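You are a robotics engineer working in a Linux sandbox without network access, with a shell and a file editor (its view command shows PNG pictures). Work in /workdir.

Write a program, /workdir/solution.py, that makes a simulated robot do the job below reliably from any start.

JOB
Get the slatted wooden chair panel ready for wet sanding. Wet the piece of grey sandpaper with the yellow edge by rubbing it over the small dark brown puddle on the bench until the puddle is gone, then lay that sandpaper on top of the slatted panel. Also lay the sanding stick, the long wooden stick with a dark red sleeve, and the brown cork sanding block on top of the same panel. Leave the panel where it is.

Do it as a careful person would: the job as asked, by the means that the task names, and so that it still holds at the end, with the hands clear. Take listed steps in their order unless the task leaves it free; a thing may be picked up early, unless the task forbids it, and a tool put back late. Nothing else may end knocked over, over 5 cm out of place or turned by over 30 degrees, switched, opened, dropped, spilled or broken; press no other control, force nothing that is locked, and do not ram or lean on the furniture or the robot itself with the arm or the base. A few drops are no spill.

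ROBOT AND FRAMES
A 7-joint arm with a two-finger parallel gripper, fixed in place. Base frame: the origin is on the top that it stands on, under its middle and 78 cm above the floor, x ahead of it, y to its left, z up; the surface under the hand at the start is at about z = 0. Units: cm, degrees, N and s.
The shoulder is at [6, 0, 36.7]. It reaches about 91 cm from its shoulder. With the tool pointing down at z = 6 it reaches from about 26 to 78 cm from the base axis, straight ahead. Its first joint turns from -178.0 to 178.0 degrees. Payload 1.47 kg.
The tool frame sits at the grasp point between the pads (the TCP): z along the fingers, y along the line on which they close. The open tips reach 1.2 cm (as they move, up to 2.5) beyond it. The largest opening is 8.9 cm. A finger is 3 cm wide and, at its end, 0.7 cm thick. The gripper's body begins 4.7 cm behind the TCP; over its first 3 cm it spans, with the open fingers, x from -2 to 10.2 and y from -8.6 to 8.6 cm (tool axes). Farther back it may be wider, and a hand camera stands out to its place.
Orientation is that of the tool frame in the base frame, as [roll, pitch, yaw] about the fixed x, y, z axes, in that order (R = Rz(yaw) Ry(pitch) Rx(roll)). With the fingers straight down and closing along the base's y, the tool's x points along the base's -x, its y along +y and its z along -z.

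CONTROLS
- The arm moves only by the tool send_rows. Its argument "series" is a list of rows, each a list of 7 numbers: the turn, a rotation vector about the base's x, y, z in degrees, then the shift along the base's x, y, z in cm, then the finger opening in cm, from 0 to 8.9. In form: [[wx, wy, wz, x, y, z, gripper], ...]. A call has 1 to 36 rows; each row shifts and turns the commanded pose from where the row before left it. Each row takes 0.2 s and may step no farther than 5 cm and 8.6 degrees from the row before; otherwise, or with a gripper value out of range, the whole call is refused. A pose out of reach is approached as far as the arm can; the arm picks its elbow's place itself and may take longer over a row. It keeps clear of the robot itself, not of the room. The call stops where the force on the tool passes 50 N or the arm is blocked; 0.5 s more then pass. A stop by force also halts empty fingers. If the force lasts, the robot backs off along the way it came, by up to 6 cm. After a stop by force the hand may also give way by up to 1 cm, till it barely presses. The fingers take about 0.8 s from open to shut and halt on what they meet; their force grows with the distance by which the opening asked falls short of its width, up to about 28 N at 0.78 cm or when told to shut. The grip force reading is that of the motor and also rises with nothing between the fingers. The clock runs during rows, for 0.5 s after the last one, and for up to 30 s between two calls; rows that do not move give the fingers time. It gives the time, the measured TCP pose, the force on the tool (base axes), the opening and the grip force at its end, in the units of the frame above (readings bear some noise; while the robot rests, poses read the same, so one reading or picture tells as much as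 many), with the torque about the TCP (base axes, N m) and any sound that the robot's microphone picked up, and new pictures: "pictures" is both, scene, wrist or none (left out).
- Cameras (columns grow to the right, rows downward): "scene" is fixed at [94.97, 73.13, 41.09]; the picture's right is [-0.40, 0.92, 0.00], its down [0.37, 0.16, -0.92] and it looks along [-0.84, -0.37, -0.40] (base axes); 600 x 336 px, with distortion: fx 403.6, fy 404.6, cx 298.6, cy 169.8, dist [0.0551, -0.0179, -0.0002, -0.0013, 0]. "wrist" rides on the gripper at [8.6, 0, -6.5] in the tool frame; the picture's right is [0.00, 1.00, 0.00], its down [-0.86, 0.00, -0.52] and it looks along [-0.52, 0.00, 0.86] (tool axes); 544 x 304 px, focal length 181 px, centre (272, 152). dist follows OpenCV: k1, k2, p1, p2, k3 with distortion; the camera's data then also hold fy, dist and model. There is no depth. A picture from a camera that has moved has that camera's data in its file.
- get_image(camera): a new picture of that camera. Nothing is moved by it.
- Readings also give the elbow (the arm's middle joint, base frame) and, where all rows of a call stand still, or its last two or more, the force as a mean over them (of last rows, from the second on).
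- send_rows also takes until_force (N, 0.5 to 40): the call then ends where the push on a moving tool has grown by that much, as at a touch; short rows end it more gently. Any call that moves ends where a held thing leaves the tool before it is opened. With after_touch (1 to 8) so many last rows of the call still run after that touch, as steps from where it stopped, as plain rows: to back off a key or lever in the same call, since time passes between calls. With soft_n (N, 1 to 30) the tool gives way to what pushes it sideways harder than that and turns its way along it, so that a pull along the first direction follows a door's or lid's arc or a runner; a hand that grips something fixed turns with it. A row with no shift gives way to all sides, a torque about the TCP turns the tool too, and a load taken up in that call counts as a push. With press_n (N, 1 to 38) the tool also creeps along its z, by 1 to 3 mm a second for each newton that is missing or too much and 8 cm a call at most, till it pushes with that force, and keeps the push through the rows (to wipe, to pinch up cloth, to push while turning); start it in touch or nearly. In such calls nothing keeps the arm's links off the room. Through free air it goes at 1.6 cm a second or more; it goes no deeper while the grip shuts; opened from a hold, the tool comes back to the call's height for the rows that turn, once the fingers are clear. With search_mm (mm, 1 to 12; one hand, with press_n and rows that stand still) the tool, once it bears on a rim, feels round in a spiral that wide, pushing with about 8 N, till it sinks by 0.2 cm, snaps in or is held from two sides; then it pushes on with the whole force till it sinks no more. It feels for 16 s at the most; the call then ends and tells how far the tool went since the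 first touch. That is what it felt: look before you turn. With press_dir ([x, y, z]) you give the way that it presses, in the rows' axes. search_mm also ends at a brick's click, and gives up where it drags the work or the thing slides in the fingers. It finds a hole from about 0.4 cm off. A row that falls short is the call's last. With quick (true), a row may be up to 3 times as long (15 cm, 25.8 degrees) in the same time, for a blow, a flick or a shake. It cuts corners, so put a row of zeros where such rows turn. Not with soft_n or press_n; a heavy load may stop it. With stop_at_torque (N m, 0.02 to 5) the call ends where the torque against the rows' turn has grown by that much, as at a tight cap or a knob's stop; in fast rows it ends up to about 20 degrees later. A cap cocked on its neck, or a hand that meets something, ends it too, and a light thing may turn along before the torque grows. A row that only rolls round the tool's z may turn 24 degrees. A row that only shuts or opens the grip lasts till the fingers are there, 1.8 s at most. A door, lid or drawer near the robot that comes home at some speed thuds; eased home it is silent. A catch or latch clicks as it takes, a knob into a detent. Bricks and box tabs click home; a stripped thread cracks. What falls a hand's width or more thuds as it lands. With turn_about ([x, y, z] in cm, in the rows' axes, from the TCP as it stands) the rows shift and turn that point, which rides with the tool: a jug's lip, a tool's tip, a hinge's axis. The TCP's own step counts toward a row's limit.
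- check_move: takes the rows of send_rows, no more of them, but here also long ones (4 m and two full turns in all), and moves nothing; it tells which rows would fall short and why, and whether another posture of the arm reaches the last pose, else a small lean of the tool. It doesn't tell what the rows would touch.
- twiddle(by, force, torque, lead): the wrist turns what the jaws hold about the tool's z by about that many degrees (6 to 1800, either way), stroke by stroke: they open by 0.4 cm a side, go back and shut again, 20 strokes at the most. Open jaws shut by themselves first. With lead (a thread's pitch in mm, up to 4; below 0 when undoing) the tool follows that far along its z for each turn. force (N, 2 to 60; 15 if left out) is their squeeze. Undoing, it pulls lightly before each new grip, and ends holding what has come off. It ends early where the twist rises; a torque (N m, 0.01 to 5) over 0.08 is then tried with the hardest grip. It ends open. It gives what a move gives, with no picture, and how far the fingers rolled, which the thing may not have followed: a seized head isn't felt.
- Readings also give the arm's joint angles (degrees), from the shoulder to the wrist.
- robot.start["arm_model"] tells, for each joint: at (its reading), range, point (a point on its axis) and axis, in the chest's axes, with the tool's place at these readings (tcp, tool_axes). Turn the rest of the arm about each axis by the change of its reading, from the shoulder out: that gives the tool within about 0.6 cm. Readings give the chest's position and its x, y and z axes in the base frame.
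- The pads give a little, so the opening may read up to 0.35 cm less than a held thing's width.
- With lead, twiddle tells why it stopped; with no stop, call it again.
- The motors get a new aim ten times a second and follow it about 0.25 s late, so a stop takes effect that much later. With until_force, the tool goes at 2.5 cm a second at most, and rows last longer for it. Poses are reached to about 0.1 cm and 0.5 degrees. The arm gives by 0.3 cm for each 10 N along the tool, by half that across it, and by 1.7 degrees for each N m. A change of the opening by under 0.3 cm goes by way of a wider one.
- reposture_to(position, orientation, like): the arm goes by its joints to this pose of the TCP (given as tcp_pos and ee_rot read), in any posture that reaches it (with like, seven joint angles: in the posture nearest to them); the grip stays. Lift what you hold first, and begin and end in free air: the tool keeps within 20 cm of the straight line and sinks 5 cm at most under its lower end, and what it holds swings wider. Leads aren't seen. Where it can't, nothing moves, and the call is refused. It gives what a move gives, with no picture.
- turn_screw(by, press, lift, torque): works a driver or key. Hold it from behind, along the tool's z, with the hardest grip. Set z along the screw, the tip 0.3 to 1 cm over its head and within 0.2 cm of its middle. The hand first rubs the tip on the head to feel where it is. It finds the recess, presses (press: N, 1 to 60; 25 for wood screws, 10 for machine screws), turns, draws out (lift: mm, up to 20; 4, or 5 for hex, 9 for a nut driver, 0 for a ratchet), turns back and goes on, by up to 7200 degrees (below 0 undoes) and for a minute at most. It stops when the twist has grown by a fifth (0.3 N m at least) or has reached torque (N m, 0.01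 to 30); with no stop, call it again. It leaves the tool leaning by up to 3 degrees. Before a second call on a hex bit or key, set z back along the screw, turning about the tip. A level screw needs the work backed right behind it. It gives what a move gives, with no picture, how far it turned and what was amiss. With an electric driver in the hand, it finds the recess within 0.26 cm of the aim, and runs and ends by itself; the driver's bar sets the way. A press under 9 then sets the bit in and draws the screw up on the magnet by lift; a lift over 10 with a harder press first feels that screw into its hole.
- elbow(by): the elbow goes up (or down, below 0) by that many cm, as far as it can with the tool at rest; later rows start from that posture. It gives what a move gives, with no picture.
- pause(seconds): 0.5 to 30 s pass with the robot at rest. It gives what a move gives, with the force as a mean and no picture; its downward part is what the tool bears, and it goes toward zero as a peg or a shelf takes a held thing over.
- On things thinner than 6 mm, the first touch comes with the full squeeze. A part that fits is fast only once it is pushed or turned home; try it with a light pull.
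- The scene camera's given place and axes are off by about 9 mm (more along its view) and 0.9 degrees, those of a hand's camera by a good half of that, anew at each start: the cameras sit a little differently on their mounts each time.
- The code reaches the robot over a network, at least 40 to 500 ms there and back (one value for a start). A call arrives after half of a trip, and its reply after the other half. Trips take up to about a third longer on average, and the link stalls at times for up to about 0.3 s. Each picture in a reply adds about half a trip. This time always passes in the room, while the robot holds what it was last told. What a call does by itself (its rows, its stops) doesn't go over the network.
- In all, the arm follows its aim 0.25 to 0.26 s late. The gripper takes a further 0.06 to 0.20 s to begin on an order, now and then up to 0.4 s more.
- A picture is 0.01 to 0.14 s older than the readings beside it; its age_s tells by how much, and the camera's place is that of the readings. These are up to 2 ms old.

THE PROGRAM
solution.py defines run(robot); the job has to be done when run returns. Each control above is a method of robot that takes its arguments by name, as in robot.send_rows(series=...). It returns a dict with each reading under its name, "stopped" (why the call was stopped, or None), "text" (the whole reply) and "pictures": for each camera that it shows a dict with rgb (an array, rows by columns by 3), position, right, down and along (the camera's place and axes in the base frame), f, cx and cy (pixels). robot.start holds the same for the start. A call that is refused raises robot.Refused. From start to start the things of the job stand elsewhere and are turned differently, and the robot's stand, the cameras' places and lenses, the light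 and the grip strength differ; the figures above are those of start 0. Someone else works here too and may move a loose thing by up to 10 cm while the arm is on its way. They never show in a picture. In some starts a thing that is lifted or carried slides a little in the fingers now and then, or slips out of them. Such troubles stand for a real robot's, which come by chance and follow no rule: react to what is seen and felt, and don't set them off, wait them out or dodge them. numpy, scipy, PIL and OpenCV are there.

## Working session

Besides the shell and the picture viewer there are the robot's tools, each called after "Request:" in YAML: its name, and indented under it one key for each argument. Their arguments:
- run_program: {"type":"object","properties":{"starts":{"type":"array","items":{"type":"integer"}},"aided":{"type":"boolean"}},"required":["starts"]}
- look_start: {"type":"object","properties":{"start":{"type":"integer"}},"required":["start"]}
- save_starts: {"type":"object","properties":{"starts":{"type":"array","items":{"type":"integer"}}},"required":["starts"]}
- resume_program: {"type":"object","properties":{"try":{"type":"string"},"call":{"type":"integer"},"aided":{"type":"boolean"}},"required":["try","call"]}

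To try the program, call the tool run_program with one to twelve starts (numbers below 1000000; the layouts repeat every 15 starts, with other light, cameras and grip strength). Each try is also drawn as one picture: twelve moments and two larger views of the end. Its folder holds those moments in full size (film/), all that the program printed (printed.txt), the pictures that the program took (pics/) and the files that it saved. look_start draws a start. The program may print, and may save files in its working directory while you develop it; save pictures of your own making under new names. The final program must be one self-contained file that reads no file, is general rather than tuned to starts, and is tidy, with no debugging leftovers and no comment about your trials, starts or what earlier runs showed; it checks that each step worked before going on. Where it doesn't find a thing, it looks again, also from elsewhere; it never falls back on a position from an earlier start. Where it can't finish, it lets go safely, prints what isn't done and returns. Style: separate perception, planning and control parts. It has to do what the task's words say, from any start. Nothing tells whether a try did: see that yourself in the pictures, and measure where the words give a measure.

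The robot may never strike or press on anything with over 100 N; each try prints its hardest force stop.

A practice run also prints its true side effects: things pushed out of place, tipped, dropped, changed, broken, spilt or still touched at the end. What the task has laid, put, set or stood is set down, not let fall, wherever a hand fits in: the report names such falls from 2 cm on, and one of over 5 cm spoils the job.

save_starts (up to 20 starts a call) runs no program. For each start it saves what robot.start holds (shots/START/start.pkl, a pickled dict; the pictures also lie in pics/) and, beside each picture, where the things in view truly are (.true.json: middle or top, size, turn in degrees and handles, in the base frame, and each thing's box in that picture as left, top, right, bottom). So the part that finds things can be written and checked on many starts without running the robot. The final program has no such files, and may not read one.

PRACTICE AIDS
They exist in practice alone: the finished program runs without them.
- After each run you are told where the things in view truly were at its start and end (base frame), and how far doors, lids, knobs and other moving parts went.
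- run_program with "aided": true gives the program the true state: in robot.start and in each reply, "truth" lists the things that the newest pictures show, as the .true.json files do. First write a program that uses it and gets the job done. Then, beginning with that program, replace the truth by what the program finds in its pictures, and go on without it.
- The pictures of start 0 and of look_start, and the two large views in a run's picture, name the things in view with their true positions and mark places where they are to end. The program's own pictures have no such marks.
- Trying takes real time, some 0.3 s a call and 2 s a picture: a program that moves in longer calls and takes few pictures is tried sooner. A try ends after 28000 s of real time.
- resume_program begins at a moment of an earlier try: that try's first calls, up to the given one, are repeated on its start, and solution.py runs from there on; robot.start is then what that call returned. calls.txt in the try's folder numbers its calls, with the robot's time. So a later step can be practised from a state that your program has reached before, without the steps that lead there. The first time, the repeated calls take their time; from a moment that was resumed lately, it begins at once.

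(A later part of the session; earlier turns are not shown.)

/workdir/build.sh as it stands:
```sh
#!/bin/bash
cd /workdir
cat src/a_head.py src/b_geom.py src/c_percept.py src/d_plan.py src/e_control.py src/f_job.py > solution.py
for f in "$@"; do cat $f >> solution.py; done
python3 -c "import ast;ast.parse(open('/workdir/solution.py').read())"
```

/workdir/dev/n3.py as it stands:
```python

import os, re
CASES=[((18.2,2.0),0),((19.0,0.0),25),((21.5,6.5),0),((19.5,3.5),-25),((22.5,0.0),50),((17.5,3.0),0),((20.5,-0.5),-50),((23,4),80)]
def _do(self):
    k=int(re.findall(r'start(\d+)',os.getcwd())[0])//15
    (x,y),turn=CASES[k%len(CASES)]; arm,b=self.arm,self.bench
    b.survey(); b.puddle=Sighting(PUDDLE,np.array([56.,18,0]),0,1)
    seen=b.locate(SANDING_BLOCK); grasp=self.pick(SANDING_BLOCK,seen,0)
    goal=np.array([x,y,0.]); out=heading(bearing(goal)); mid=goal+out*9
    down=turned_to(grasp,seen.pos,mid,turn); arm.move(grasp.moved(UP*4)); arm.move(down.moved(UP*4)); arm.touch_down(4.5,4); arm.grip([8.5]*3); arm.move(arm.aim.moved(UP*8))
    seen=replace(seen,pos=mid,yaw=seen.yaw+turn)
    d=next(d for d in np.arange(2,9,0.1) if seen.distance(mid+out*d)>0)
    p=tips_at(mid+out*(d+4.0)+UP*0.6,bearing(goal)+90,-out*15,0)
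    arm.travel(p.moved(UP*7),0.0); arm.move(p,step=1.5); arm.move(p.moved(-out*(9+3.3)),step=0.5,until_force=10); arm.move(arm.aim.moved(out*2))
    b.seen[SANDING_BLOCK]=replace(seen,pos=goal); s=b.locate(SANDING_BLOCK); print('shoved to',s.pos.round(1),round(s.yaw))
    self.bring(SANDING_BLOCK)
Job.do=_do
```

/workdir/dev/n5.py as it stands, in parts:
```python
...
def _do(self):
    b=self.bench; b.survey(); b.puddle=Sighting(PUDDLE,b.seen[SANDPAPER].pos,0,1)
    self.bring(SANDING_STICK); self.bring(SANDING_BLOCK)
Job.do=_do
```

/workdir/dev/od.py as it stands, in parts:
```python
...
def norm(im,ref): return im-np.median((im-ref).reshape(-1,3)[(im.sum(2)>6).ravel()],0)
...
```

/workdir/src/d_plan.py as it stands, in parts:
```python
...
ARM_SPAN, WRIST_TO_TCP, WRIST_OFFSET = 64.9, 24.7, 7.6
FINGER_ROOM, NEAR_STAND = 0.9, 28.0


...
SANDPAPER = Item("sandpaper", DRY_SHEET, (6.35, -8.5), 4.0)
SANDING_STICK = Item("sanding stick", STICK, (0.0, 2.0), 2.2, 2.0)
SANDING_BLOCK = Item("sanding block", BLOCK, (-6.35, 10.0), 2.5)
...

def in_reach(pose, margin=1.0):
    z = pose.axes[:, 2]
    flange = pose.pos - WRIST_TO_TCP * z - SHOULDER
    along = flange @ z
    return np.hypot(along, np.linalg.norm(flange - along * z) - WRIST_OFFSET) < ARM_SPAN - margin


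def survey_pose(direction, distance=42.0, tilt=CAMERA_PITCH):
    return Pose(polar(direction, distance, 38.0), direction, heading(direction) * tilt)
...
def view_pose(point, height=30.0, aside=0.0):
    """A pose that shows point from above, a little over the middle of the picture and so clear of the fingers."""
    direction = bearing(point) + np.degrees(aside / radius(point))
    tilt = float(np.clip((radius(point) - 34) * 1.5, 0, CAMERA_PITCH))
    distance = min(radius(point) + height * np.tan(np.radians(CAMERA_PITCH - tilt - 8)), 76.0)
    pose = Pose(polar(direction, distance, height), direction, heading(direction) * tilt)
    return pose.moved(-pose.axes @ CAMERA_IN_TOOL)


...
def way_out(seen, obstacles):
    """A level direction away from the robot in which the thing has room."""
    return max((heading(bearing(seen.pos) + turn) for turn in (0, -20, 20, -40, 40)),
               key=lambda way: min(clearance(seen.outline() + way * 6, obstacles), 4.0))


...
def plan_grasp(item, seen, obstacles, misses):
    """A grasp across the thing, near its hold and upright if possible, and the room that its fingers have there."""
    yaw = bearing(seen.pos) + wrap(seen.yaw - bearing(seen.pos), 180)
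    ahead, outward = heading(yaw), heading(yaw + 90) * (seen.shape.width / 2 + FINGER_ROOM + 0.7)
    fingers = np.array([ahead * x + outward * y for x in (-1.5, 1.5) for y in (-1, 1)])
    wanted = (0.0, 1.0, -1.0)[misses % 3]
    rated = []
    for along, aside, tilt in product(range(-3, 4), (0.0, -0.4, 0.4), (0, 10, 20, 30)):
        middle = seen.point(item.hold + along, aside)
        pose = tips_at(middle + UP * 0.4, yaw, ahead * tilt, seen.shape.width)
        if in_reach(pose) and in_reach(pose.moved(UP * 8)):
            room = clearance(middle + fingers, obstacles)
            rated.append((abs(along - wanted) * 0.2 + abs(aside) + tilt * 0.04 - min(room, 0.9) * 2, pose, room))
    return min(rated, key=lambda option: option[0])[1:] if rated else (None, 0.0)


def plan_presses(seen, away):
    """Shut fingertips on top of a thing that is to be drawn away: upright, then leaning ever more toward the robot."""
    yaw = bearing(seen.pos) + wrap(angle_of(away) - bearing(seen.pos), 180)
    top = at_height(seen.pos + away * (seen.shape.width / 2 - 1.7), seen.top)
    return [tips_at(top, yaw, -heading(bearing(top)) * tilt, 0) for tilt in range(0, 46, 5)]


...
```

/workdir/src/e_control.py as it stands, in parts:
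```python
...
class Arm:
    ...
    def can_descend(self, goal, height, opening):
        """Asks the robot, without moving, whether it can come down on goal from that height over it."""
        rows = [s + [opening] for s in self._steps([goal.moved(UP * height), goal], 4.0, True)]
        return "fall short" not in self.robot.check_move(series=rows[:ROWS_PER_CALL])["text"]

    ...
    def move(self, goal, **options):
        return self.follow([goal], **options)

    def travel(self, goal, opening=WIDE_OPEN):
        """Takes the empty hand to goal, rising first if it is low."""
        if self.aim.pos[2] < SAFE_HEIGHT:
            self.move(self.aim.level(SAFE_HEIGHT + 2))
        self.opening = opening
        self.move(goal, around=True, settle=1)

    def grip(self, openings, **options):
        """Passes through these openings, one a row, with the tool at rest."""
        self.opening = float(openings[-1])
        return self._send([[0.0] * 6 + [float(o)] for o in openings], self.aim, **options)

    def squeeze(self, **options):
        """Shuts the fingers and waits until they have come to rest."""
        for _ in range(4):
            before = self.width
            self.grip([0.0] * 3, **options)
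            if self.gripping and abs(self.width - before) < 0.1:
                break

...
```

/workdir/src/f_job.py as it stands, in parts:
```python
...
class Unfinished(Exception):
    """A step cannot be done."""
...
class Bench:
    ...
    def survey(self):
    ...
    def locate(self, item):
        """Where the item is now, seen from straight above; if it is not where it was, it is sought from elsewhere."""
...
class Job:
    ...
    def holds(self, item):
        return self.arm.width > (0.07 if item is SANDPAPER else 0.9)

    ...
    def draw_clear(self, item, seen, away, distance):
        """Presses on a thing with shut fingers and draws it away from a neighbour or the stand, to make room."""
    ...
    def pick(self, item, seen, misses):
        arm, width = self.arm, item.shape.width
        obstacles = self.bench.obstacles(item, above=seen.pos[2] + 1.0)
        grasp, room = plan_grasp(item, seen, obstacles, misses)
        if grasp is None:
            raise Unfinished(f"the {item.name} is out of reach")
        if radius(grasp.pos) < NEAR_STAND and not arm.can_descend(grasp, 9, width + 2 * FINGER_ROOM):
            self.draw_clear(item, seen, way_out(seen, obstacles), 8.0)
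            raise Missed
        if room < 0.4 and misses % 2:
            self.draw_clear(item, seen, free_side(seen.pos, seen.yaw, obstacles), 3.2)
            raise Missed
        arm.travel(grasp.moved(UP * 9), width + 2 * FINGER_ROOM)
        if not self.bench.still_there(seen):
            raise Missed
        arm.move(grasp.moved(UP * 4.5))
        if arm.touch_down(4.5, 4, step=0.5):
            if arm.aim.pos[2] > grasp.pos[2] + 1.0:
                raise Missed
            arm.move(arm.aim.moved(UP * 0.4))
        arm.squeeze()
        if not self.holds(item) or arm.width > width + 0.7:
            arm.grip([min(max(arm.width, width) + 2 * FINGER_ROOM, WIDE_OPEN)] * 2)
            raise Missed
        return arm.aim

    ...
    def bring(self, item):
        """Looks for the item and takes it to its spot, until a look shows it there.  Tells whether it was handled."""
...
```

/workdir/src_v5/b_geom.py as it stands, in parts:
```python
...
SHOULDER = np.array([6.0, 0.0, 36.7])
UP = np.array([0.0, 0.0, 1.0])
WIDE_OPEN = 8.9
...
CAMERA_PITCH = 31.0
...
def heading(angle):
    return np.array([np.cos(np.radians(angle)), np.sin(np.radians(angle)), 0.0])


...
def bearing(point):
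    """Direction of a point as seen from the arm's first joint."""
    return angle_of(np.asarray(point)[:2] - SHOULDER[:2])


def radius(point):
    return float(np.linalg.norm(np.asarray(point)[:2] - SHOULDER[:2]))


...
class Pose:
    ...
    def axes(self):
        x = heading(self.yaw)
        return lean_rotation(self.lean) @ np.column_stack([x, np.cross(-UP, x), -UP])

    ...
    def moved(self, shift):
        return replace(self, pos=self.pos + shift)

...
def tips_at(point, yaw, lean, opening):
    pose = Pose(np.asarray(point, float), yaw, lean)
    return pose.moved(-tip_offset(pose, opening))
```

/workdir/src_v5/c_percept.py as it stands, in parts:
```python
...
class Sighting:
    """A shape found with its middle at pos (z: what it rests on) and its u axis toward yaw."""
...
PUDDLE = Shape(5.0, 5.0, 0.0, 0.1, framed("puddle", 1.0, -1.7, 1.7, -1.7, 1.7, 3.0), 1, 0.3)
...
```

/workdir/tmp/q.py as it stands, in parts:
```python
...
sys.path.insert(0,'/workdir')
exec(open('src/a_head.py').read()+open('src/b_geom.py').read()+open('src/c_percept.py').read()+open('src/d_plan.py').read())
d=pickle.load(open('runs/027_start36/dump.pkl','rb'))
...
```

```bash
cd /workdir && grep -h "carry_over" runs/052_*/log.txt | cut -c1-150
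```

```text
21 t60.5 bring/bring_tool/carry_over/advance p[29.31, 47.87, 4.97] F[-0.9, -0.3, 1.4] w2.83 g22.4 in row 4: the force on the tool changed by as much a
23 t62.7 bring_tool/carry_over/carry/advance p[29.95, 48.09, 6.83] F[0.2, -0.3, -1.2] w2.83 g22.8   
24 t70.5 bring/bring_tool/carry_over/advance p[12.24, 43.95, 6.93] F[0.0, 0.1, -0.4] w2.83 g22.9   
40 t99.0 bring/bring_tool/carry_over/advance p[34.06, 23.41, 4.53] F[0.6, 0.2, 0.8] w6.19 g22.7 in row 6: the force on the tool changed by as much as 
42 t101.2 bring_tool/carry_over/carry/advance p[34.45, 22.67, 6.5] F[-0.6, 0.0, -0.3] w6.19 g23.0   
43 t110.7 bring/bring_tool/carry_over/advance p[20.39, 39.89, 6.63] F[-0.2, 0.0, 0.2] w6.19 g22.9   
21 t64.8 bring/bring_tool/carry_over/advance p[34.04, 56.74, 5.02] F[0.0, -1.1, 0.0] w2.83 g28.0 in row 3: the force on the tool changed by as much as
23 t67.3 bring_tool/carry_over/carry/advance p[34.34, 56.99, 6.93] F[-0.4, -0.4, -1.2] w2.83 g28.1   
24 t75.9 bring/bring_tool/carry_over/advance p[17.07, 47.9, 6.93] F[0.8, -1.3, -0.6] w2.83 g27.9   
52 t129.7 bring/bring_tool/carry_over/advance p[36.67, 37.13, 4.49] F[1.2, -0.4, -0.2] w6.21 g28.9 in row 4: the force on the tool changed by as much 
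54 t132.3 bring_tool/carry_over/carry/advance p[37.26, 36.9, 6.46] F[-0.1, 0.9, 0.0] w6.21 g28.0   
55 t138.1 bring/bring_tool/carry_over/advance p[25.29, 40.78, 6.46] F[-0.5, 0.2, -1.1] w6.21 g27.3   
21 t66.7 bring/bring_tool/carry_over/advance p[39.41, 47.09, 4.76] F[0.8, 0.2, -0.5] w2.86 g27.9 in row 4: the force on the tool changed by as much as
23 t69.3 bring_tool/carry_over/carry/advance p[40.15, 47.21, 6.79] F[0.3, -0.2, -0.7] w2.86 g28.1   
24 t77.4 bring/bring_tool/carry_over/advance p[22.12, 43.92, 6.79] F[-0.2, -0.2, -0.4] w2.86 g27.3   
40 t109.9 bring/bring_tool/carry_over/advance p[43.61, 28.31, 4.48] F[3.3, -1.0, -0.1] w6.19 g27.4 in row 7: the force on the tool changed by as much 
42 t112.5 bring_tool/carry_over/carry/advance p[44.07, 27.71, 6.48] F[-0.3, 0.8, -0.8] w6.19 g28.0   
43 t120.7 bring/bring_tool/carry_over/advance p[30.26, 39.77, 6.36] F[-0.2, -0.6, -0.8] w6.19 g28.2   
21 t63.4 bring/bring_tool/carry_over/advance p[40.77, 34.98, 4.79] F[0.6, -1.2, -0.5] w2.85 g27.7 in row 5: the force on the tool changed by as much a
23 t65.7 bring_tool/carry_over/carry/advance p[41.74, 34.58, 6.79] F[-0.3, 0.2, -1.4] w2.85 g28.2   
24 t74.0 bring/bring_tool/carry_over/advance p[25.03, 42.96, 6.99] F[0.0, 0.1, -0.9] w2.85 g27.7   
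42 t101.3 bring/bring_tool/carry_over/advance p[24.4, 8.08, 4.56] F[-0.3, -0.2, 0.0] w6.22 g28.0 in row 1: the force on the tool changed by as much as
44 t103.7 bring_tool/carry_over/carry/advance p[24.3, 8.04, 6.58] F[-1.2, 0.5, 0.8] w6.22 g27.7   
45 t106.4 bring/bring_tool/carry_over/advance p[24.47, 12.3, 6.55] F[0.6, -0.3, -0.4] w6.22 g27.3 in row 3: the force on the tool changed by as much a
47 t109.0 bring_tool/carry_over/carry/advance p[24.53, 11.92, 8.53] F[-1.2, 0.0, -0.3] w6.22 g28.6   
48 t117.5 bring/bring_tool/carry_over/advance p[24.84, 31.63, 8.36] F[-0.1, 0.5, -0.1] w6.22 g27.9   
```

```bash
cd /workdir && for s in 548 563 608 623 653; do echo $s $(grep -c "genexpr" runs/050_start$s/log.txt) $(grep "draw_clear/touch_down" runs/050_start$s/log.txt | cut -c1-100); done; python3 - <<'E'
def sub(p,old,new):
    s=open(p).read(); assert s.count(old)==1,(p,old); open(p,'w').write(s.replace(old,new))
sub('src/d_plan.py','''FINGER_ROOM, NEAR_STAND = 0.9, 28.0
''','''FOLDED_RADIUS, NEAR_STAND = 23.0, 30.0
FINGER_ROOM = 0.9
''')
sub('src/d_plan.py','''def in_reach(pose, margin=1.0):
    z = pose.axes[:, 2]
    flange = pose.pos - WRIST_TO_TCP * z - SHOULDER
    along = flange @ z
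    return np.hypot(along, np.linalg.norm(flange - along * z) - WRIST_OFFSET) < ARM_SPAN - margin
''','''def in_reach(pose, margin=1.0):
    """Whether the arm gets there in its upright plane, neither fully stretched nor fully folded."""
    z = pose.axes[:, 2]
    flange = pose.pos - WRIST_TO_TCP * z - SHOULDER
    along = flange @ z
    span = np.hypot(along, np.linalg.norm(flange - along * z) - WRIST_OFFSET)
    return span < ARM_SPAN - margin and np.linalg.norm(flange[:2]) > FOLDED_RADIUS
''')
sub('src/d_plan.py','''    distance = min(radius(point) + height * np.tan(np.radians(CAMERA_PITCH - tilt - 8)), 76.0)
''','''    distance = np.clip(radius(point) + height * np.tan(np.radians(CAMERA_PITCH - tilt - 8)), 32.0, 76.0)
''')
sub('src/d_plan.py','''    return [tips_at(top, yaw, -heading(bearing(top)) * tilt, 0) for tilt in range(0, 46, 5)]
''','''    return filter(in_reach, (tips_at(top, yaw, -heading(bearing(top)) * tilt, 0) for tilt in range(0, 41, 5)))
''')
sub('src/f_job.py','''        if grasp is None:
            raise Unfinished(f"the {item.name} is out of reach")
        if radius(grasp.pos) < NEAR_STAND and not arm.can_descend(grasp, 9, width + 2 * FINGER_ROOM):
            self.draw_clear(item, seen, way_out(seen, obstacles), 8.0)
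            raise Missed
''','''        if radius(seen.pos) < NEAR_STAND and not (grasp and arm.can_descend(grasp, 9, width + 2 * FINGER_ROOM)):
            self.draw_clear(item, seen, way_out(seen, obstacles), 8.0)
            raise Missed
        if grasp is None:
            raise Unfinished(f"the {item.name} is out of reach")
''')
E
sed -n '/def draw_clear/,/return arm.aim/p' src/f_job.py
```

```text
548 1 40 t91.0 bring_tool/pick/draw_clear/touch_down p[24.67, -1.46, 5.43] F[-0.9, -0.5, 1.7] w0.0 g22.4 i
563 4 43 t94.5 bring_tool/pick/draw_clear/touch_down p[17.57, 3.15, 5.73] F[-0.1, 0.0, 0.7] w0.01 g17.5 in
608 5 43 t96.8 bring_tool/pick/draw_clear/touch_down p[18.17, 2.1, 5.74] F[0.8, -1.0, 1.4] w0.0 g21.5 in r 54 t115.0 bring_tool/pick/draw_clear/touch_down p[26.8, 3.69, 5.44] F[-0.2, 0.4, 1.1] w0.0 g20.7 in
623 4 43 t99.0 bring_tool/pick/draw_clear/touch_down p[19.41, 0.95, 5.73] F[0.4, 0.0, 0.1] w0.0 g21.9 in r
653 3 42 t85.5 bring_tool/pick/draw_clear/touch_down p[20.19, 5.49, 5.65] F[0.1, -0.2, 1.0] w0.0 g22.3 in
    def draw_clear(self, item, seen, away, distance):
        """Presses on a thing with shut fingers and draws it away from a neighbour or the stand, to make room."""
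        arm = self.arm
        top = next((pose for pose in plan_presses(seen, away) if arm.can_descend(pose.moved(-UP), 7, 0.0)), None)
        if top is None:
            raise Unfinished(f"the {item.name} is out of reach")
        arm.travel(top.moved(UP * 6), 0.0)
        arm.move(top.moved(UP * 2))
        if arm.touch_down(3.0, 3):
            arm.move(arm.aim.moved(away * distance), step=0.4, press_n=6, press_dir=DOWN)

    def pick(self, item, seen, misses):
        arm, width = self.arm, item.shape.width
        obstacles = self.bench.obstacles(item, above=seen.pos[2] + 1.0)
        grasp, room = plan_grasp(item, seen, obstacles, misses)
        if radius(seen.pos) < NEAR_STAND and not (grasp and arm.can_descend(grasp, 9, width + 2 * FINGER_ROOM)):
            self.draw_clear(item, seen, way_out(seen, obstacles), 8.0)
            raise Missed
        if grasp is None:
            raise Unfinished(f"the {item.name} is out of reach")
        if room < 0.4 and misses % 2:
            self.draw_clear(item, seen, free_side(seen.pos, seen.yaw, obstacles), 3.2)
            raise Missed
        arm.travel(grasp.moved(UP * 9), width + 2 * FINGER_ROOM)
        if not self.bench.still_there(seen):
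            raise Missed
        arm.move(grasp.moved(UP * 4.5))
        if arm.touch_down(4.5, 4, step=0.5):
            if arm.aim.pos[2] > grasp.pos[2] + 1.0:
                raise Missed
            arm.move(arm.aim.moved(UP * 0.4))
        arm.squeeze()
        if not self.holds(item) or arm.width > width + 0.7:
            arm.grip([min(max(arm.width, width) + 2 * FINGER_ROOM, WIDE_OPEN)] * 2)
            raise Missed
        return arm.aim
```

```bash
cd /workdir && python3 - <<'E'
s=open('dev/n3.py').read()
s=s.replace("    seen=b.locate(SANDING_BLOCK); grasp=self.pick(SANDING_BLOCK,seen,0)\n","""    self.bring(SANDING_STICK)
    while True:
        try: seen=b.locate(SANDING_BLOCK); grasp=self.pick(SANDING_BLOCK,seen,0); break
        except Missed: pass
""")
open('dev/n3.py','w').write(s)
E
./build.sh dev/n3.py dev/hook.py
```

```text
(no output)
```

Request:
run_program:
  starts: [683,698,713,728,743,758]
  aided: true

```text
start 683: the program ran to its end; ended at 189 s after 90 calls; force stops 0; side effects: none; picture: runs/053_start683/film.png
truly, at the start (base frame, cm): grey sandpaper middle [62.0, 28.0, 0.2], its own corners [[68.2, 30.9, 0.4], [61.2, 34.1, 0.2], [56.4, 25.5, 1.1], [62.8, 21.5, 0.0]], 100% lying open; slatted chair panel middle [21.7, 43.0, 1.4], turned 47.0 degrees; sanding stick middle [48.5, 28.5, 1.4], turned 51.0 degrees; sanding block middle [24.5, 8.0, 1.5], turned -94.0 degrees; crumpled sandpaper scrap middle [58.3, -0.4, 0.4], its own corners [[59.9, 0.0, 0.1], [57.7, 1.1, 0.0], [56.6, -0.9, 0.0], [59.1, -1.8, 0.1]], 100% lying open
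truly, at the end (base frame, cm): grey sandpaper middle [62.0, 28.0, 0.2], its own corners [[68.2, 30.9, 0.4], [61.2, 34.1, 0.2], [56.4, 25.5, 1.1], [62.8, 21.5, 0.0]], 100% lying open; slatted chair panel middle [21.7, 43.0, 1.4], turned 47.0 degrees; sanding stick middle [23.0, 41.1, 4.1], turned 47.0 degrees; sanding block middle [24.7, 31.2, 4.2], turned 47.0 degrees
shoved to [16.8  3.   0. ] 96
Not done: wipe up the puddle; lay the sandpaper on the panel
bring_tool:Missed@66

start 698: the program ran to its end; ended at 214 s after 105 calls; force stops 1, the hardest at 50 N; side effects: none; picture: runs/053_start698/film.png
truly, at the start (base frame, cm): grey sandpaper middle [62.0, 28.0, 0.2], its own corners [[68.2, 30.9, 0.4], [61.2, 34.1, 0.2], [56.4, 25.5, 1.1], [62.8, 21.5, 0.0]], 100% lying open; slatted chair panel middle [21.7, 43.0, 1.4], turned 47.0 degrees; sanding stick middle [48.5, 28.5, 1.4], turned 51.0 degrees; sanding block middle [24.5, 8.0, 1.5], turned -94.0 degrees
truly, at the end (base frame, cm): grey sandpaper middle [62.0, 28.0, 0.2], its own corners [[68.2, 30.9, 0.4], [61.2, 34.1, 0.2], [56.4, 25.5, 1.1], [62.8, 21.5, 0.0]], 100% lying open; slatted chair panel middle [21.7, 43.0, 1.4], turned 47.0 degrees; sanding stick middle [22.9, 41.2, 4.1], turned 47.0 degrees; sanding block middle [25.4, 30.7, 4.2], turned -135.0 degrees
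shoved to [20.8  0.5  0. ] 66
Not done: wipe up the puddle; lay the sandpaper on the panel
bring_tool:Missed@79

start 713: the program ran to its end; ended at 200 s after 99 calls; force stops 0; side effects: none; picture: runs/053_start713/film.png
truly, at the start (base frame, cm): grey sandpaper middle [62.0, 28.0, 0.2], its own corners [[68.2, 30.9, 0.4], [61.2, 34.1, 0.2], [56.4, 25.5, 1.1], [62.8, 21.5, 0.0]], 100% lying open; slatted chair panel middle [21.7, 43.0, 1.4], turned 47.0 degrees; sanding stick middle [48.5, 28.5, 1.4], turned 51.0 degrees; sanding block middle [24.5, 8.0, 1.5], turned -93.0 degrees; crumpled sandpaper scrap middle [58.3, -0.4, 0.4], its own corners [[59.9, 0.0, 0.1], [57.7, 1.1, 0.0], [56.6, -0.9, 0.0], [59.1, -1.8, 0.1]], 100% lying open; crumpled paper scrap middle [63.6, 0.9, 0.6], its own corners [[65.8, 3.4, 0.3], [61.9, 4.2, 0.4], [61.4, -2.0, 0.0], [66.0, -2.4, 0.1]], 100% lying open
truly, at the end (base frame, cm): grey sandpaper middle [62.0, 28.0, 0.2], its own corners [[68.2, 30.9, 0.4], [61.2, 34.1, 0.2], [56.4, 25.5, 1.1], [62.8, 21.5, 0.0]], 100% lying open; slatted chair panel middle [21.7, 43.0, 1.4], turned 47.0 degrees; sanding stick middle [23.3, 41.0, 4.1], turned 47.0 degrees; sanding block middle [25.0, 31.6, 4.2], turned 47.0 degrees
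shoved to [22.5  3.2  0. ] 173
Not done: wipe up the puddle; lay the sandpaper on the panel
bring_tool:Missed@75

start 728: the program ran to its end; ended at 205 s after 90 calls; force stops 0; side effects: none; picture: runs/053_start728/film.png
truly, at the start (base frame, cm): grey sandpaper middle [62.0, 28.0, 0.2], its own corners [[68.2, 30.9, 0.4], [61.2, 34.1, 0.2], [56.4, 25.5, 1.1], [62.8, 21.5, 0.0]], 100% lying open; slatted chair panel middle [21.7, 43.0, 1.4], turned 47.0 degrees; sanding stick middle [48.5, 28.5, 1.4], turned 51.0 degrees; sanding block middle [24.5, 8.0, 1.5], turned -93.0 degrees; crumpled sandpaper scrap middle [58.3, -0.4, 0.4], its own corners [[59.9, 0.0, 0.1], [57.7, 1.1, 0.0], [56.6, -0.9, 0.0], [59.1, -1.8, 0.1]], 100% lying open; crumpled paper scrap middle [63.6, 0.9, 0.6], its own corners [[65.8, 3.4, 0.3], [61.9, 4.2, 0.4], [61.4, -2.0, 0.0], [66.0, -2.4, 0.1]], 100% lying open
truly, at the end (base frame, cm): grey sandpaper middle [62.0, 28.0, 0.2], its own corners [[68.2, 30.9, 0.4], [61.2, 34.1, 0.2], [56.4, 25.5, 1.1], [62.8, 21.5, 0.0]], 100% lying open; slatted chair panel middle [21.7, 43.0, 1.4], turned 47.0 degrees; sanding stick middle [23.0, 41.1, 4.1], turned 47.0 degrees; sanding block middle [24.7, 31.2, 4.2], turned 47.0 degrees
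shoved to [17.6  1.6  0. ] 99
Not done: wipe up the puddle; lay the sandpaper on the panel
bring_tool:Missed@66

start 743: the program ran to its end; ended at 247 s after 121 calls; force stops 1, the hardest at 50 N; side effects: none; picture: runs/053_start743/film.png
truly, at the start (base frame, cm): grey sandpaper middle [62.0, 28.0, 0.2], its own corners [[68.2, 30.9, 0.4], [61.2, 34.1, 0.2], [56.4, 25.5, 1.1], [62.8, 21.5, 0.0]], 100% lying open; slatted chair panel middle [21.7, 43.0, 1.4], turned 47.0 degrees; sanding stick middle [48.5, 28.5, 1.4], turned 51.0 degrees; sanding block middle [24.5, 8.0, 1.5], turned -93.0 degrees; crumpled sandpaper scrap middle [58.3, -0.4, 0.4], its own corners [[59.9, 0.0, 0.1], [57.7, 1.1, 0.0], [56.6, -0.9, 0.0], [59.1, -1.8, 0.1]], 100% lying open; crumpled paper scrap middle [63.6, 0.9, 0.6], its own corners [[65.8, 3.4, 0.3], [61.9, 4.2, 0.4], [61.4, -2.0, 0.0], [66.0, -2.4, 0.1]], 100% lying open
truly, at the end (base frame, cm): grey sandpaper middle [62.0, 28.0, 0.2], its own corners [[68.2, 30.9, 0.4], [61.2, 34.1, 0.2], [56.4, 25.5, 1.1], [62.8, 21.5, 0.0]], 100% lying open; slatted chair panel middle [21.7, 43.0, 1.4], turned 47.0 degrees; sanding stick middle [23.1, 41.0, 4.1], turned 48.0 degrees; sanding block middle [25.0, 31.6, 4.2], turned 47.0 degrees
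shoved to [19.2  0.5  0. ] 84
Not done: wipe up the puddle; lay the sandpaper on the panel
bring_tool:Missed@66 bring_tool:Missed@79 bring_tool:Missed@89 bring_tool:Missed@97

start 758: the program ran to its end; ended at 184 s after 90 calls; force stops 0; side effects: none; picture: runs/053_start758/film.png
truly, at the start (base frame, cm): grey sandpaper middle [62.0, 28.0, 0.2], its own corners [[68.2, 30.9, 0.4], [61.2, 34.1, 0.2], [56.4, 25.5, 1.1], [62.8, 21.5, 0.0]], 100% lying open; slatted chair panel middle [21.7, 43.0, 1.4], turned 47.0 degrees; sanding stick middle [48.5, 28.5, 1.4], turned 51.0 degrees; sanding block middle [24.5, 8.0, 1.5], turned -94.0 degrees; crumpled sandpaper scrap middle [58.3, -0.4, 0.4], its own corners [[59.9, 0.0, 0.1], [57.7, 1.1, 0.0], [56.6, -0.9, 0.0], [59.1, -1.8, 0.1]], 100% lying open; crumpled paper scrap middle [63.6, 0.9, 0.6], its own corners [[65.8, 3.4, 0.3], [61.9, 4.2, 0.4], [61.4, -2.0, 0.0], [66.0, -2.4, 0.1]], 100% lying open
truly, at the end (base frame, cm): grey sandpaper middle [62.0, 28.0, 0.2], its own corners [[68.2, 30.9, 0.4], [61.2, 34.1, 0.2], [56.4, 25.5, 1.1], [62.8, 21.5, 0.0]], 100% lying open; slatted chair panel middle [21.7, 43.0, 1.4], turned 47.0 degrees; sanding stick middle [23.0, 41.1, 4.1], turned 47.0 degrees; sanding block middle [25.0, 31.3, 4.2], turned -133.0 degrees
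shoved to [21.4  7.4  0. ] 94
Not done: wipe up the puddle; lay the sandpaper on the panel
bring_tool:Missed@66
```

```bash
cd /workdir && grep -h "carry_over\|draw_clear p\| off " runs/053_*/log.txt | cut -c1-140
```

```text
21 t68.5 bring/bring_tool/carry_over/advance p[24.64, 42.9, 7.36] F[0.3, -0.2, -1.1] w2.83 g27.5   
32 t84.0 _do/pick/draw_clear p[24.7, 7.76, 7.6] F[0.4, 0.2, 0.6] w0.01 g22.7   
34 t90.9 _do/pick/draw_clear p[32.01, 10.81, 5.64] F[-0.9, -0.9, 7.2] w0.01 g21.9   
64 t135.8 bring/bring_tool/pick/draw_clear p[18.24, 3.58, 7.92] F[-0.4, -0.4, 0.1] w0.03 g20.7   
66 t142.6 bring/bring_tool/pick/draw_clear p[26.25, 2.99, 5.88] F[-0.8, 0.6, 5.3] w0.03 g20.2   
80 t171.9 bring/bring_tool/carry_over/advance p[23.53, 30.0, 7.13] F[0.1, 0.0, 0.7] w6.25 g27.6   
   # off [0.18 0.37 0.  ]
   # off [0.2  0.33 0.02]
   # off [-0.06  0.41 -0.16]
   # off [-0.08  0.4  -0.13]
   # off [-0.27  0.38 -0.17]
21 t69.3 bring/bring_tool/carry_over/advance p[24.5, 42.88, 7.23] F[0.5, 0.2, -0.6] w2.85 g28.1   
32 t84.8 _do/pick/draw_clear p[24.82, 7.64, 7.71] F[0.0, 0.3, 0.3] w0.02 g20.2   
   # off [ 0.15 -0.29  0.06]
34 t91.8 _do/pick/draw_clear p[32.19, 11.17, 5.66] F[-0.8, 0.4, 7.3] w0.02 g22.0   
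   # off [ 0.02 -0.32  0.22]
   # off [-0.28 -0.35 -0.01]
   # off [-0.28 -0.34 -0.01]
   # off [-0.18 -0.09 -0.28]
   # off [-0.05 -0.01 -0.44]
   # off [-0.07  0.01 -0.44]
   # off [-0.11 -0.33 -0.13]
   # off [-0.03 -0.51 -0.3 ]
   # off [0.04 0.45 0.31]
77 t158.7 bring/bring_tool/pick/draw_clear p[21.71, 0.69, 7.82] F[0.3, -0.3, -0.5] w0.0 g22.3   
79 t165.5 bring/bring_tool/pick/draw_clear p[29.52, 0.75, 5.79] F[-1.5, 1.0, 6.7] w0.0 g21.1   
   # off [ 0.08  0.22 -0.37]
   # off [ 0.08  0.22 -0.39]
   # off [ 0.16  0.17 -0.32]
   # off [ 0.15  0.17 -0.32]
   # off [ 0.03  0.04 -0.33]
93 t188.9 bring/bring_tool/carry_over/advance p[27.6, 18.03, 6.33] F[0.1, -0.4, 0.1] w6.24 g28.4 in row 8: the force on the tool changed by 
95 t191.1 bring_tool/carry_over/carry/advance p[27.76, 16.62, 8.5] F[-0.9, 0.8, -0.3] w6.24 g27.9   
96 t198.3 bring/bring_tool/carry_over/advance p[26.1, 33.05, 8.55] F[0.7, -0.1, -0.2] w6.24 g27.9   
   # off [-0.08  0.26  0.22]
   # off [0.18 0.17 0.23]
   # off [0.18 0.15 0.2 ]
   # off [ 0.32 -0.16  0.13]
   # off [ 0.31 -0.18  0.11]
21 t67.0 bring/bring_tool/carry_over/advance p[25.0, 42.85, 7.33] F[0.2, -0.3, -0.5] w2.84 g27.7   
32 t82.6 _do/pick/draw_clear p[24.71, 7.96, 7.64] F[-0.1, 0.2, 0.4] w0.0 g22.6   
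34 t89.7 _do/pick/draw_clear p[32.08, 11.08, 5.67] F[-2.0, -1.1, 7.5] w0.0 g22.5   
73 t149.5 bring/bring_tool/pick/draw_clear p[23.04, 3.46, 7.78] F[0.6, 0.2, 0.2] w0.0 g22.6   
75 t156.4 bring/bring_tool/pick/draw_clear p[30.89, 5.08, 5.73] F[-1.1, -1.5, 4.9] w0.0 g21.6   
89 t183.7 bring/bring_tool/carry_over/advance p[24.93, 31.43, 6.65] F[0.1, 0.1, 0.2] w6.18 g27.7   
   # off [0.   0.32 0.12]
   # off [-0.02  0.28  0.12]
   # off [ 0.04 -0.23 -0.31]
   # off [ 0.04 -0.21 -0.27]
21 t72.3 bring/bring_tool/carry_over/advance p[24.54, 42.89, 7.4] F[-0.8, -0.4, -0.6] w2.78 g28.1   
32 t90.2 _do/pick/draw_clear p[24.81, 7.95, 7.61] F[0.0, -0.1, -0.1] w0.0 g23.0   
34 t97.3 _do/pick/draw_clear p[32.03, 11.11, 5.63] F[-1.4, -0.8, 7.9] w0.0 g21.9   
   # off [-0.24 -0.    0.19]
64 t146.7 bring/bring_tool/pick/draw_clear p[18.61, 1.94, 7.96] F[-0.8, 0.6, 0.1] w0.03 g21.3   
66 t154.0 bring/bring_tool/pick/draw_clear p[26.57, 3.15, 5.82] F[-1.0, -0.3, 8.7] w0.03 g21.9   
80 t185.9 bring/bring_tool/carry_over/advance p[24.23, 30.87, 7.11] F[0.1, -0.1, -0.1] w6.2 g27.4   
21 t69.1 bring/bring_tool/carry_over/advance p[24.83, 42.96, 7.17] F[0.8, 0.3, -0.6] w2.83 g21.0   
32 t85.8 _do/pick/draw_clear p[25.01, 7.99, 7.59] F[0.5, 0.0, -0.1] w0.0 g15.6   
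34 t92.8 _do/pick/draw_clear p[32.38, 11.04, 5.66] F[-0.9, 0.1, 7.7] w0.0 g15.4   
   # off [-0.17 -0.08 -0.36]
64 t138.8 bring/bring_tool/pick/draw_clear p[19.98, 0.71, 7.83] F[-0.2, 0.1, -0.4] w0.0 g17.3   
66 t145.8 bring/bring_tool/pick/draw_clear p[27.94, 1.06, 5.84] F[-2.3, 0.4, 9.8] w0.0 g15.2   
   # off [ 0.03  0.07 -0.3 ]
   # off [ 0.23  0.03 -0.3 ]
87 t175.4 bring/bring_tool/pick/draw_clear p[18.47, -0.46, 8.0] F[0.4, -0.7, -1.0] w0.0 g17.1   
89 t182.6 bring/bring_tool/pick/draw_clear p[26.43, -0.65, 4.32] F[-0.2, 1.0, -0.9] w0.0 g17.2   
95 t189.5 bring/bring_tool/pick/draw_clear p[19.93, -0.62, 7.87] F[0.3, 0.1, 0.5] w0.0 g17.7   
97 t196.5 bring/bring_tool/pick/draw_clear p[28.0, -1.18, 5.83] F[-1.0, -1.6, 8.0] w0.0 g14.9   
   # off [-0.29  0.11 -0.08]
   # off [-0.29 -0.02 -0.11]
111 t228.2 bring/bring_tool/carry_over/advance p[23.11, 29.49, 7.13] F[-0.7, -0.5, 0.0] w6.25 g20.6   
   # off [-0.12 -0.31 -0.12]
   # off [-0.14 -0.28 -0.11]
   # off [ 0.05 -0.27 -0.19]
   # off [ 0.06 -0.27 -0.2 ]
21 t67.6 bring/bring_tool/carry_over/advance p[24.75, 42.91, 7.39] F[-0.3, 0.7, -0.7] w2.88 g27.6   
32 t83.3 _do/pick/draw_clear p[24.93, 8.14, 7.68] F[0.4, 0.2, 0.3] w0.0 g21.0   
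34 t90.2 _do/pick/draw_clear p[32.18, 11.17, 5.66] F[-1.4, -0.6, 4.4] w0.0 g22.4   
   # off [-0.17 -0.08 -0.3 ]
   # off [-0.03  0.14 -0.29]
   # off [-0.25 -0.03 -0.3 ]
64 t134.5 bring/bring_tool/pick/draw_clear p[22.15, 7.4, 7.73] F[-0.5, -0.3, -1.0] w0.01 g23.0   
   # off [ 0.28 -0.22  0.02]
66 t141.5 bring/bring_tool/pick/draw_clear p[29.94, 8.4, 5.75] F[-2.9, 0.2, 9.1] w0.01 g22.2   
   # off [-0.02  0.17 -0.27]
   # off [-0.01  0.03 -0.3 ]
   # off [ 0.08  0.05 -0.32]
80 t168.1 bring/bring_tool/carry_over/advance p[25.74, 32.09, 6.58] F[0.3, -0.6, -0.5] w6.21 g27.3   
   # off [-0.3  -0.19 -0.11]
   # off [-0.33 -0.15 -0.11]
```

```bash
cd /workdir && sed -n '/^67 /,/^88 /p' runs/053_start743/log.txt | grep -v "tNone\| off " | sed 's/paper\[.*block/block/' | cut -c1-200; echo; sed -n '/^35 /,/^60 /p' runs/053_start698/log.txt | grep -v "tNone\| off " | sed 's/paper\[.*block/block/' | cut -c1-200;  sed -n '/^84 /,/^94 /p' runs/053_start698/log.txt | grep -v "tNone\| off " | sed 's/paper\[.*block/block/' | cut -c1-200
```

```text
67 t146.9 bring/locate/look/travel p[28.03, 1.13, 12.81] F[-0.4, -0.4, -0.9] w0.0 g17.8   
68 t148.6 bring/locate/look/travel p[29.42, 1.29, 21.3] F[0.0, 0.2, 0.0] w8.86 g0.0   
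69 t149.4 bring/locate/look/grip p[29.44, 1.29, 21.3] F[0.2, 1.4, 0.4] w8.86 g0.0   block[26.6, 0.9, 1.5]y-91 t0
   # find_loose L11 [26.7  0.8  0. ] y89 s0.92
70 t150.7 bring/locate/look/travel p[30.88, 1.09, 23.22] F[-0.1, -0.6, 0.0] w8.86 g0.1   
71 t151.5 bring/locate/look/grip p[30.86, 1.09, 23.2] F[0.7, 0.8, -0.4] w8.86 g0.0   block[26.6, 0.9, 1.5]y-91 t0
   # find_loose L11 [26.7  1.   0. ] y89 s0.90
   # plan_grasp pose[26.7  1.3  2.9] y89 l30 10.116
73 t155.2 bring/bring_tool/pick/travel p[26.83, 1.35, 11.73] F[0.4, 0.2, 0.1] w7.99 g0.1   
74 t156.1 pick/still_there/look/grip p[26.82, 1.35, 11.72] F[1.2, -0.7, 0.3] w7.99 g0.0   block[26.6, 0.9, 1.5]y-91 t0
   # still_there True
75 t157.2 _do/bring/bring_tool/pick p[26.94, 1.31, 7.12] F[0.2, -0.3, -1.4] w7.99 g0.2   
76 t159.7 bring/bring_tool/pick/touch_down p[26.74, 1.25, 2.65] F[-1.0, -0.5, 0.1] w7.99 g0.1   
77 t161.6 bring_tool/pick/squeeze/grip p[26.64, 1.22, 2.92] F[-0.1, -0.3, -0.2] w0.01 g15.0 in row 1: the force on the tool passed its limit at 50 N (the   
78 t162.8 bring_tool/pick/squeeze/grip p[26.66, 1.17, 2.94] F[0.1, 1.0, 1.0] w0.01 g15.5   
79 t164.7 bring/bring_tool/pick/grip p[26.65, 1.18, 2.93] F[0.2, 0.8, -0.3] w7.99 g0.0   
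   # bring_tool raised Missed()
80 t165.9 bring/locate/look/travel p[26.43, 1.21, 12.96] F[-0.9, -0.3, 0.2] w7.99 g0.0   
81 t169.2 bring/locate/look/travel p[30.01, 1.14, 21.52] F[0.4, -0.8, -0.3] w8.82 g0.2   
82 t170.0 bring/locate/look/grip p[29.99, 1.13, 21.5] F[0.4, -0.4, 0.0] w8.82 g0.0   block[16.7, -0.2, 1.5]y-95 t0
   # find_loose L11 [16.9 -0.4  0. ] y82 s0.72
83 t171.3 bring/locate/look/travel p[29.51, -0.67, 23.62] F[0.0, 0.5, -0.3] w8.82 g0.1   
84 t172.2 bring/locate/look/grip p[29.51, -0.66, 23.62] F[0.1, -0.5, 0.5] w8.82 g0.0   block[16.7, -0.2, 1.5]y-95 t0
   # find_loose L11 [17.  -0.4  0. ] y80 s0.73
   # plan_grasp None 0.0
86 t174.4 bring_tool/pick/draw_clear/travel p[18.53, -0.42, 11.83] F[-0.5, 0.1, -0.3] w0.0 g17.0   
87 t175.4 bring/bring_tool/pick/draw_clear p[18.47, -0.46, 8.0] F[0.4, -0.7, -1.0] w0.0 g17.1   
88 t177.8 bring_tool/pick/draw_clear/touch_down p[18.5, -0.47, 5.86] F[0.6, -1.3, 0.9] w0.0 g15.0 in row 9: the force on the tool changed by as much as was aske  

35 t92.8 _do/locate/look/travel p[32.21, 10.85, 13.22] F[0.1, -0.5, 0.7] w0.02 g20.5   
36 t94.4 _do/locate/look/travel p[27.26, 8.8, 21.49] F[0.3, -0.6, -0.4] w8.87 g0.1   
37 t95.2 _do/locate/look/grip p[27.26, 8.81, 21.49] F[0.1, -0.8, -0.3] w8.87 g0.1   block[30.8, 10.8, 1.5]y-95 t0
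   # find_loose L11 [30.5 10.6  0. ] y84 s0.99
38 t96.5 _do/locate/look/travel p[34.2, 12.23, 23.31] F[0.6, 0.2, 0.4] w8.87 g0.0   
39 t97.3 _do/locate/look/grip p[34.17, 12.21, 23.31] F[0.0, -1.0, -0.4] w8.87 g0.1   block[30.8, 10.8, 1.5]y-95 t0
   # find_loose L11 [30.6 10.6  0. ] y86 s0.96
   # plan_grasp pose[30.6 10.6  2.4] y86 l0 6.553
41 t100.0 _do/pick/travel p[30.52, 10.72, 11.3] F[-0.3, 1.1, -0.1] w7.99 g0.1   
42 t100.8 pick/still_there/look/grip p[30.56, 10.74, 11.32] F[0.5, -1.2, 0.0] w7.99 g0.1   block[30.8, 10.8, 1.5]y-95 t0
   # still_there True
43 t102.1 _do/pick p[30.79, 10.57, 6.88] F[-0.2, -0.4, -0.3] w7.99 g0.1   
44 t104.5 _do/pick/touch_down p[30.47, 10.56, 2.16] F[-1.3, 0.3, -0.1] w7.99 g0.1   
45 t106.0 _do/pick/squeeze/grip p[30.27, 10.51, 2.47] F[0.0, 0.5, -0.5] w0.17 g0.8 in row 1: the force on the tool passed its limit at 50 N (the   
46 t107.2 _do/pick/squeeze/grip p[30.38, 10.52, 2.51] F[0.2, 0.4, -0.2] w0.0 g23.1   
47 t108.4 _do/pick/squeeze/grip p[30.38, 10.52, 2.51] F[-0.5, -0.4, -0.4] w0.0 g22.8   
48 t110.2 _do/pick/grip p[30.4, 10.52, 2.48] F[-0.1, -0.6, 0.6] w7.94 g0.0   
49 t111.9 _do/locate/look/travel p[30.22, 10.54, 12.89] F[0.1, -0.1, 0.1] w7.94 g0.0   
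50 t114.3 _do/locate/look/travel p[33.63, 11.92, 21.49] F[0.0, 0.6, 0.4] w8.86 g0.1   
51 t115.1 _do/locate/look/grip p[33.62, 11.92, 21.47] F[-0.5, 0.0, -0.3] w8.86 g0.1   block[39.9, 7.5, 1.5]y-80 t0
   # find_loose L11 [39.8  7.2  0. ] y100 s0.99
52 t116.8 _do/locate/look/travel p[43.39, 7.91, 22.94] F[0.7, 0.4, 0.3] w8.86 g0.0   
53 t117.5 _do/locate/look/grip p[43.37, 7.93, 22.94] F[-0.3, -0.9, 0.8] w8.86 g0.0   block[39.9, 7.5, 1.5]y-80 t0
   # find_loose L11 [39.8  7.4  0. ] y100 s0.95
   # plan_grasp pose[39.8  7.4  2.4] y100 l0 16.072
54 t120.8 _do/pick/travel p[39.94, 7.18, 11.53] F[0.1, 0.1, 0.2] w7.97 g0.0   
55 t121.5 pick/still_there/look/grip p[39.95, 7.19, 11.55] F[0.0, -0.9, 0.5] w7.97 g0.1   block[39.9, 7.5, 1.5]y-80 t0
   # still_there True
56 t122.7 _do/pick p[39.91, 7.45, 7.14] F[0.3, 0.1, -0.5] w7.97 g0.1   
57 t125.1 _do/pick/touch_down p[39.88, 7.45, 2.43] F[-0.6, 0.1, 1.1] w7.97 g0.0   
58 t126.7 _do/pick/squeeze/grip p[39.86, 7.47, 2.42] F[-0.3, 0.6, 0.1] w6.21 g27.3   
59 t127.9 _do/pick/squeeze/grip p[39.86, 7.47, 2.42] F[-0.4, 0.0, 0.4] w6.21 g28.3   
60 t128.8 _do p[39.65, 7.45, 6.59] F[0.7, -0.2, -0.2] w6.21 g27.4   
84 t170.7 bring/locate/look/grip p[32.83, 0.94, 23.18] F[0.1, 0.6, 0.0] w8.9 g0.1   block[28.8, 0.7, 1.5]y-113 t0
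   # find_loose L11 [28.6  0.6  0. ] y67 s0.95
   # plan_grasp pose[29.3  2.5  2.4] y67 l0 10.829
86 t173.3 bring/bring_tool/pick/travel p[29.17, 2.52, 11.28] F[0.3, -0.4, 0.9] w7.94 g0.1   
87 t174.1 pick/still_there/look/grip p[29.18, 2.51, 11.3] F[0.6, 0.5, -0.2] w7.94 g0.1   block[28.8, 0.7, 1.5]y-113 t0
   # still_there True
88 t175.3 _do/bring/bring_tool/pick p[29.35, 2.53, 6.61] F[0.5, -0.4, -0.4] w7.94 g0.1   
89 t177.7 bring/bring_tool/pick/touch_down p[29.38, 2.54, 2.18] F[0.1, -0.7, 0.2] w7.94 g0.0   
90 t179.2 bring_tool/pick/squeeze/grip p[29.39, 2.53, 2.2] F[0.2, 0.7, -0.1] w6.17 g27.5   
91 t180.4 bring_tool/pick/squeeze/grip p[29.39, 2.53, 2.2] F[0.2, 0.3, -0.4] w6.17 g28.1   
   # highest_under 2.7
92 t181.6 bring/bring_tool/carry/advance p[29.35, 2.57, 6.63] F[-0.6, 0.4, -0.5] w6.24 g28.1   
93 t188.9 bring/bring_tool/carry_over/advance p[27.6, 18.03, 6.33] F[0.1, -0.4, 0.1] w6.24 g28.4 in row 8: the force on the tool changed by as much as was aske  
94 t190.1 advance/confirm_hold/squeeze/grip p[27.61, 18.02, 6.33] F[-0.1, -0.3, -0.2] w6.24 g27.6   
```

```bash
cd /workdir && python3 - <<'E'
def sub(p,old,new):
    s=open(p).read(); assert s.count(old)==1,(p,old); open(p,'w').write(s.replace(old,new))
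sub('src/d_plan.py',"wanted = (0.0, 1.0, -1.0)[misses % 3]","wanted = (0.0, 1.0, -1.0)[misses // 3 % 3]")
sub('src/f_job.py','''        if radius(seen.pos) < NEAR_STAND and not (grasp and arm.can_descend(grasp, 9, width + 2 * FINGER_ROOM)):
''','''        if self.is_too_near(seen, grasp):
''')
sub('src/f_job.py','''    def pick(self''','''    def is_too_near(self, seen, grasp):
        """Whether the thing lies so close to the robot that an upright hand cannot come down on its middle."""
        if radius(seen.pos) < FOLDED_RADIUS + 1:
            return True
        return radius(seen.pos) < NEAR_STAND and not self.arm.can_descend(grasp, 9, seen.shape.width + 2 * FINGER_ROOM)

    def close_on(self, item):
        """Shuts the fingers on the item.  They reach deeper as they shut, so the hand rises if they meet nothing."""
        arm, width = self.arm, item.shape.width
        arm.grip([width - 1.2] * 3)
        if arm.width < width - 0.9:
            arm.move(arm.aim.moved(UP * 0.7))
        arm.squeeze()
        if not self.holds(item) or arm.width > width + 0.7:
            arm.grip([min(max(arm.width, width) + 2 * FINGER_ROOM, WIDE_OPEN)] * 2)
            raise Missed

    def pick(self''')
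sub('src/f_job.py','''        arm.squeeze()
        if not self.holds(item) or arm.width > width + 0.7:
            arm.grip([min(max(arm.width, width) + 2 * FINGER_ROOM, WIDE_OPEN)] * 2)
            raise Missed
        return arm.aim
''','''        self.close_on(item)
        return arm.aim
''')
sub('src/f_job.py','''        arm, width = self.arm, item.shape.width
        obstacles = self.bench.obstacles(item, above=seen.pos[2] + 1.0)
''','''        arm = self.arm
        obstacles = self.bench.obstacles(item, above=seen.pos[2] + 1.0)
''')
sub('src/f_job.py','arm.travel(grasp.moved(UP * 9), width + 2 * FINGER_ROOM)','arm.travel(grasp.moved(UP * 9), item.shape.width + 2 * FINGER_ROOM)')
E
awk 'length>120' src/*.py | wc -l
cat > dev/n6.py <<'E'

def _do(self):
    b=self.bench; b.survey(); b.puddle=Sighting(PUDDLE,b.seen[SANDPAPER].pos,0,1)
    self.bring(SANDING_STICK); self.bring(SANDING_BLOCK)
Job.do=_do
E
./build.sh dev/n6.py dev/hook.py; cat > dev/sum.sh <<'E'
#!/bin/bash
cd /workdir; for d in runs/$1_*; do echo "$(basename $d) $(tail -1 $d/printed.txt) | guard stops: $(grep carry_over/advance $d/log.txt | grep -c 'changed by') | rises: $(grep -c 'pick/close_on p' $d/log.txt)"; done
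E
chmod +x dev/sum.sh
```

```text
0
```

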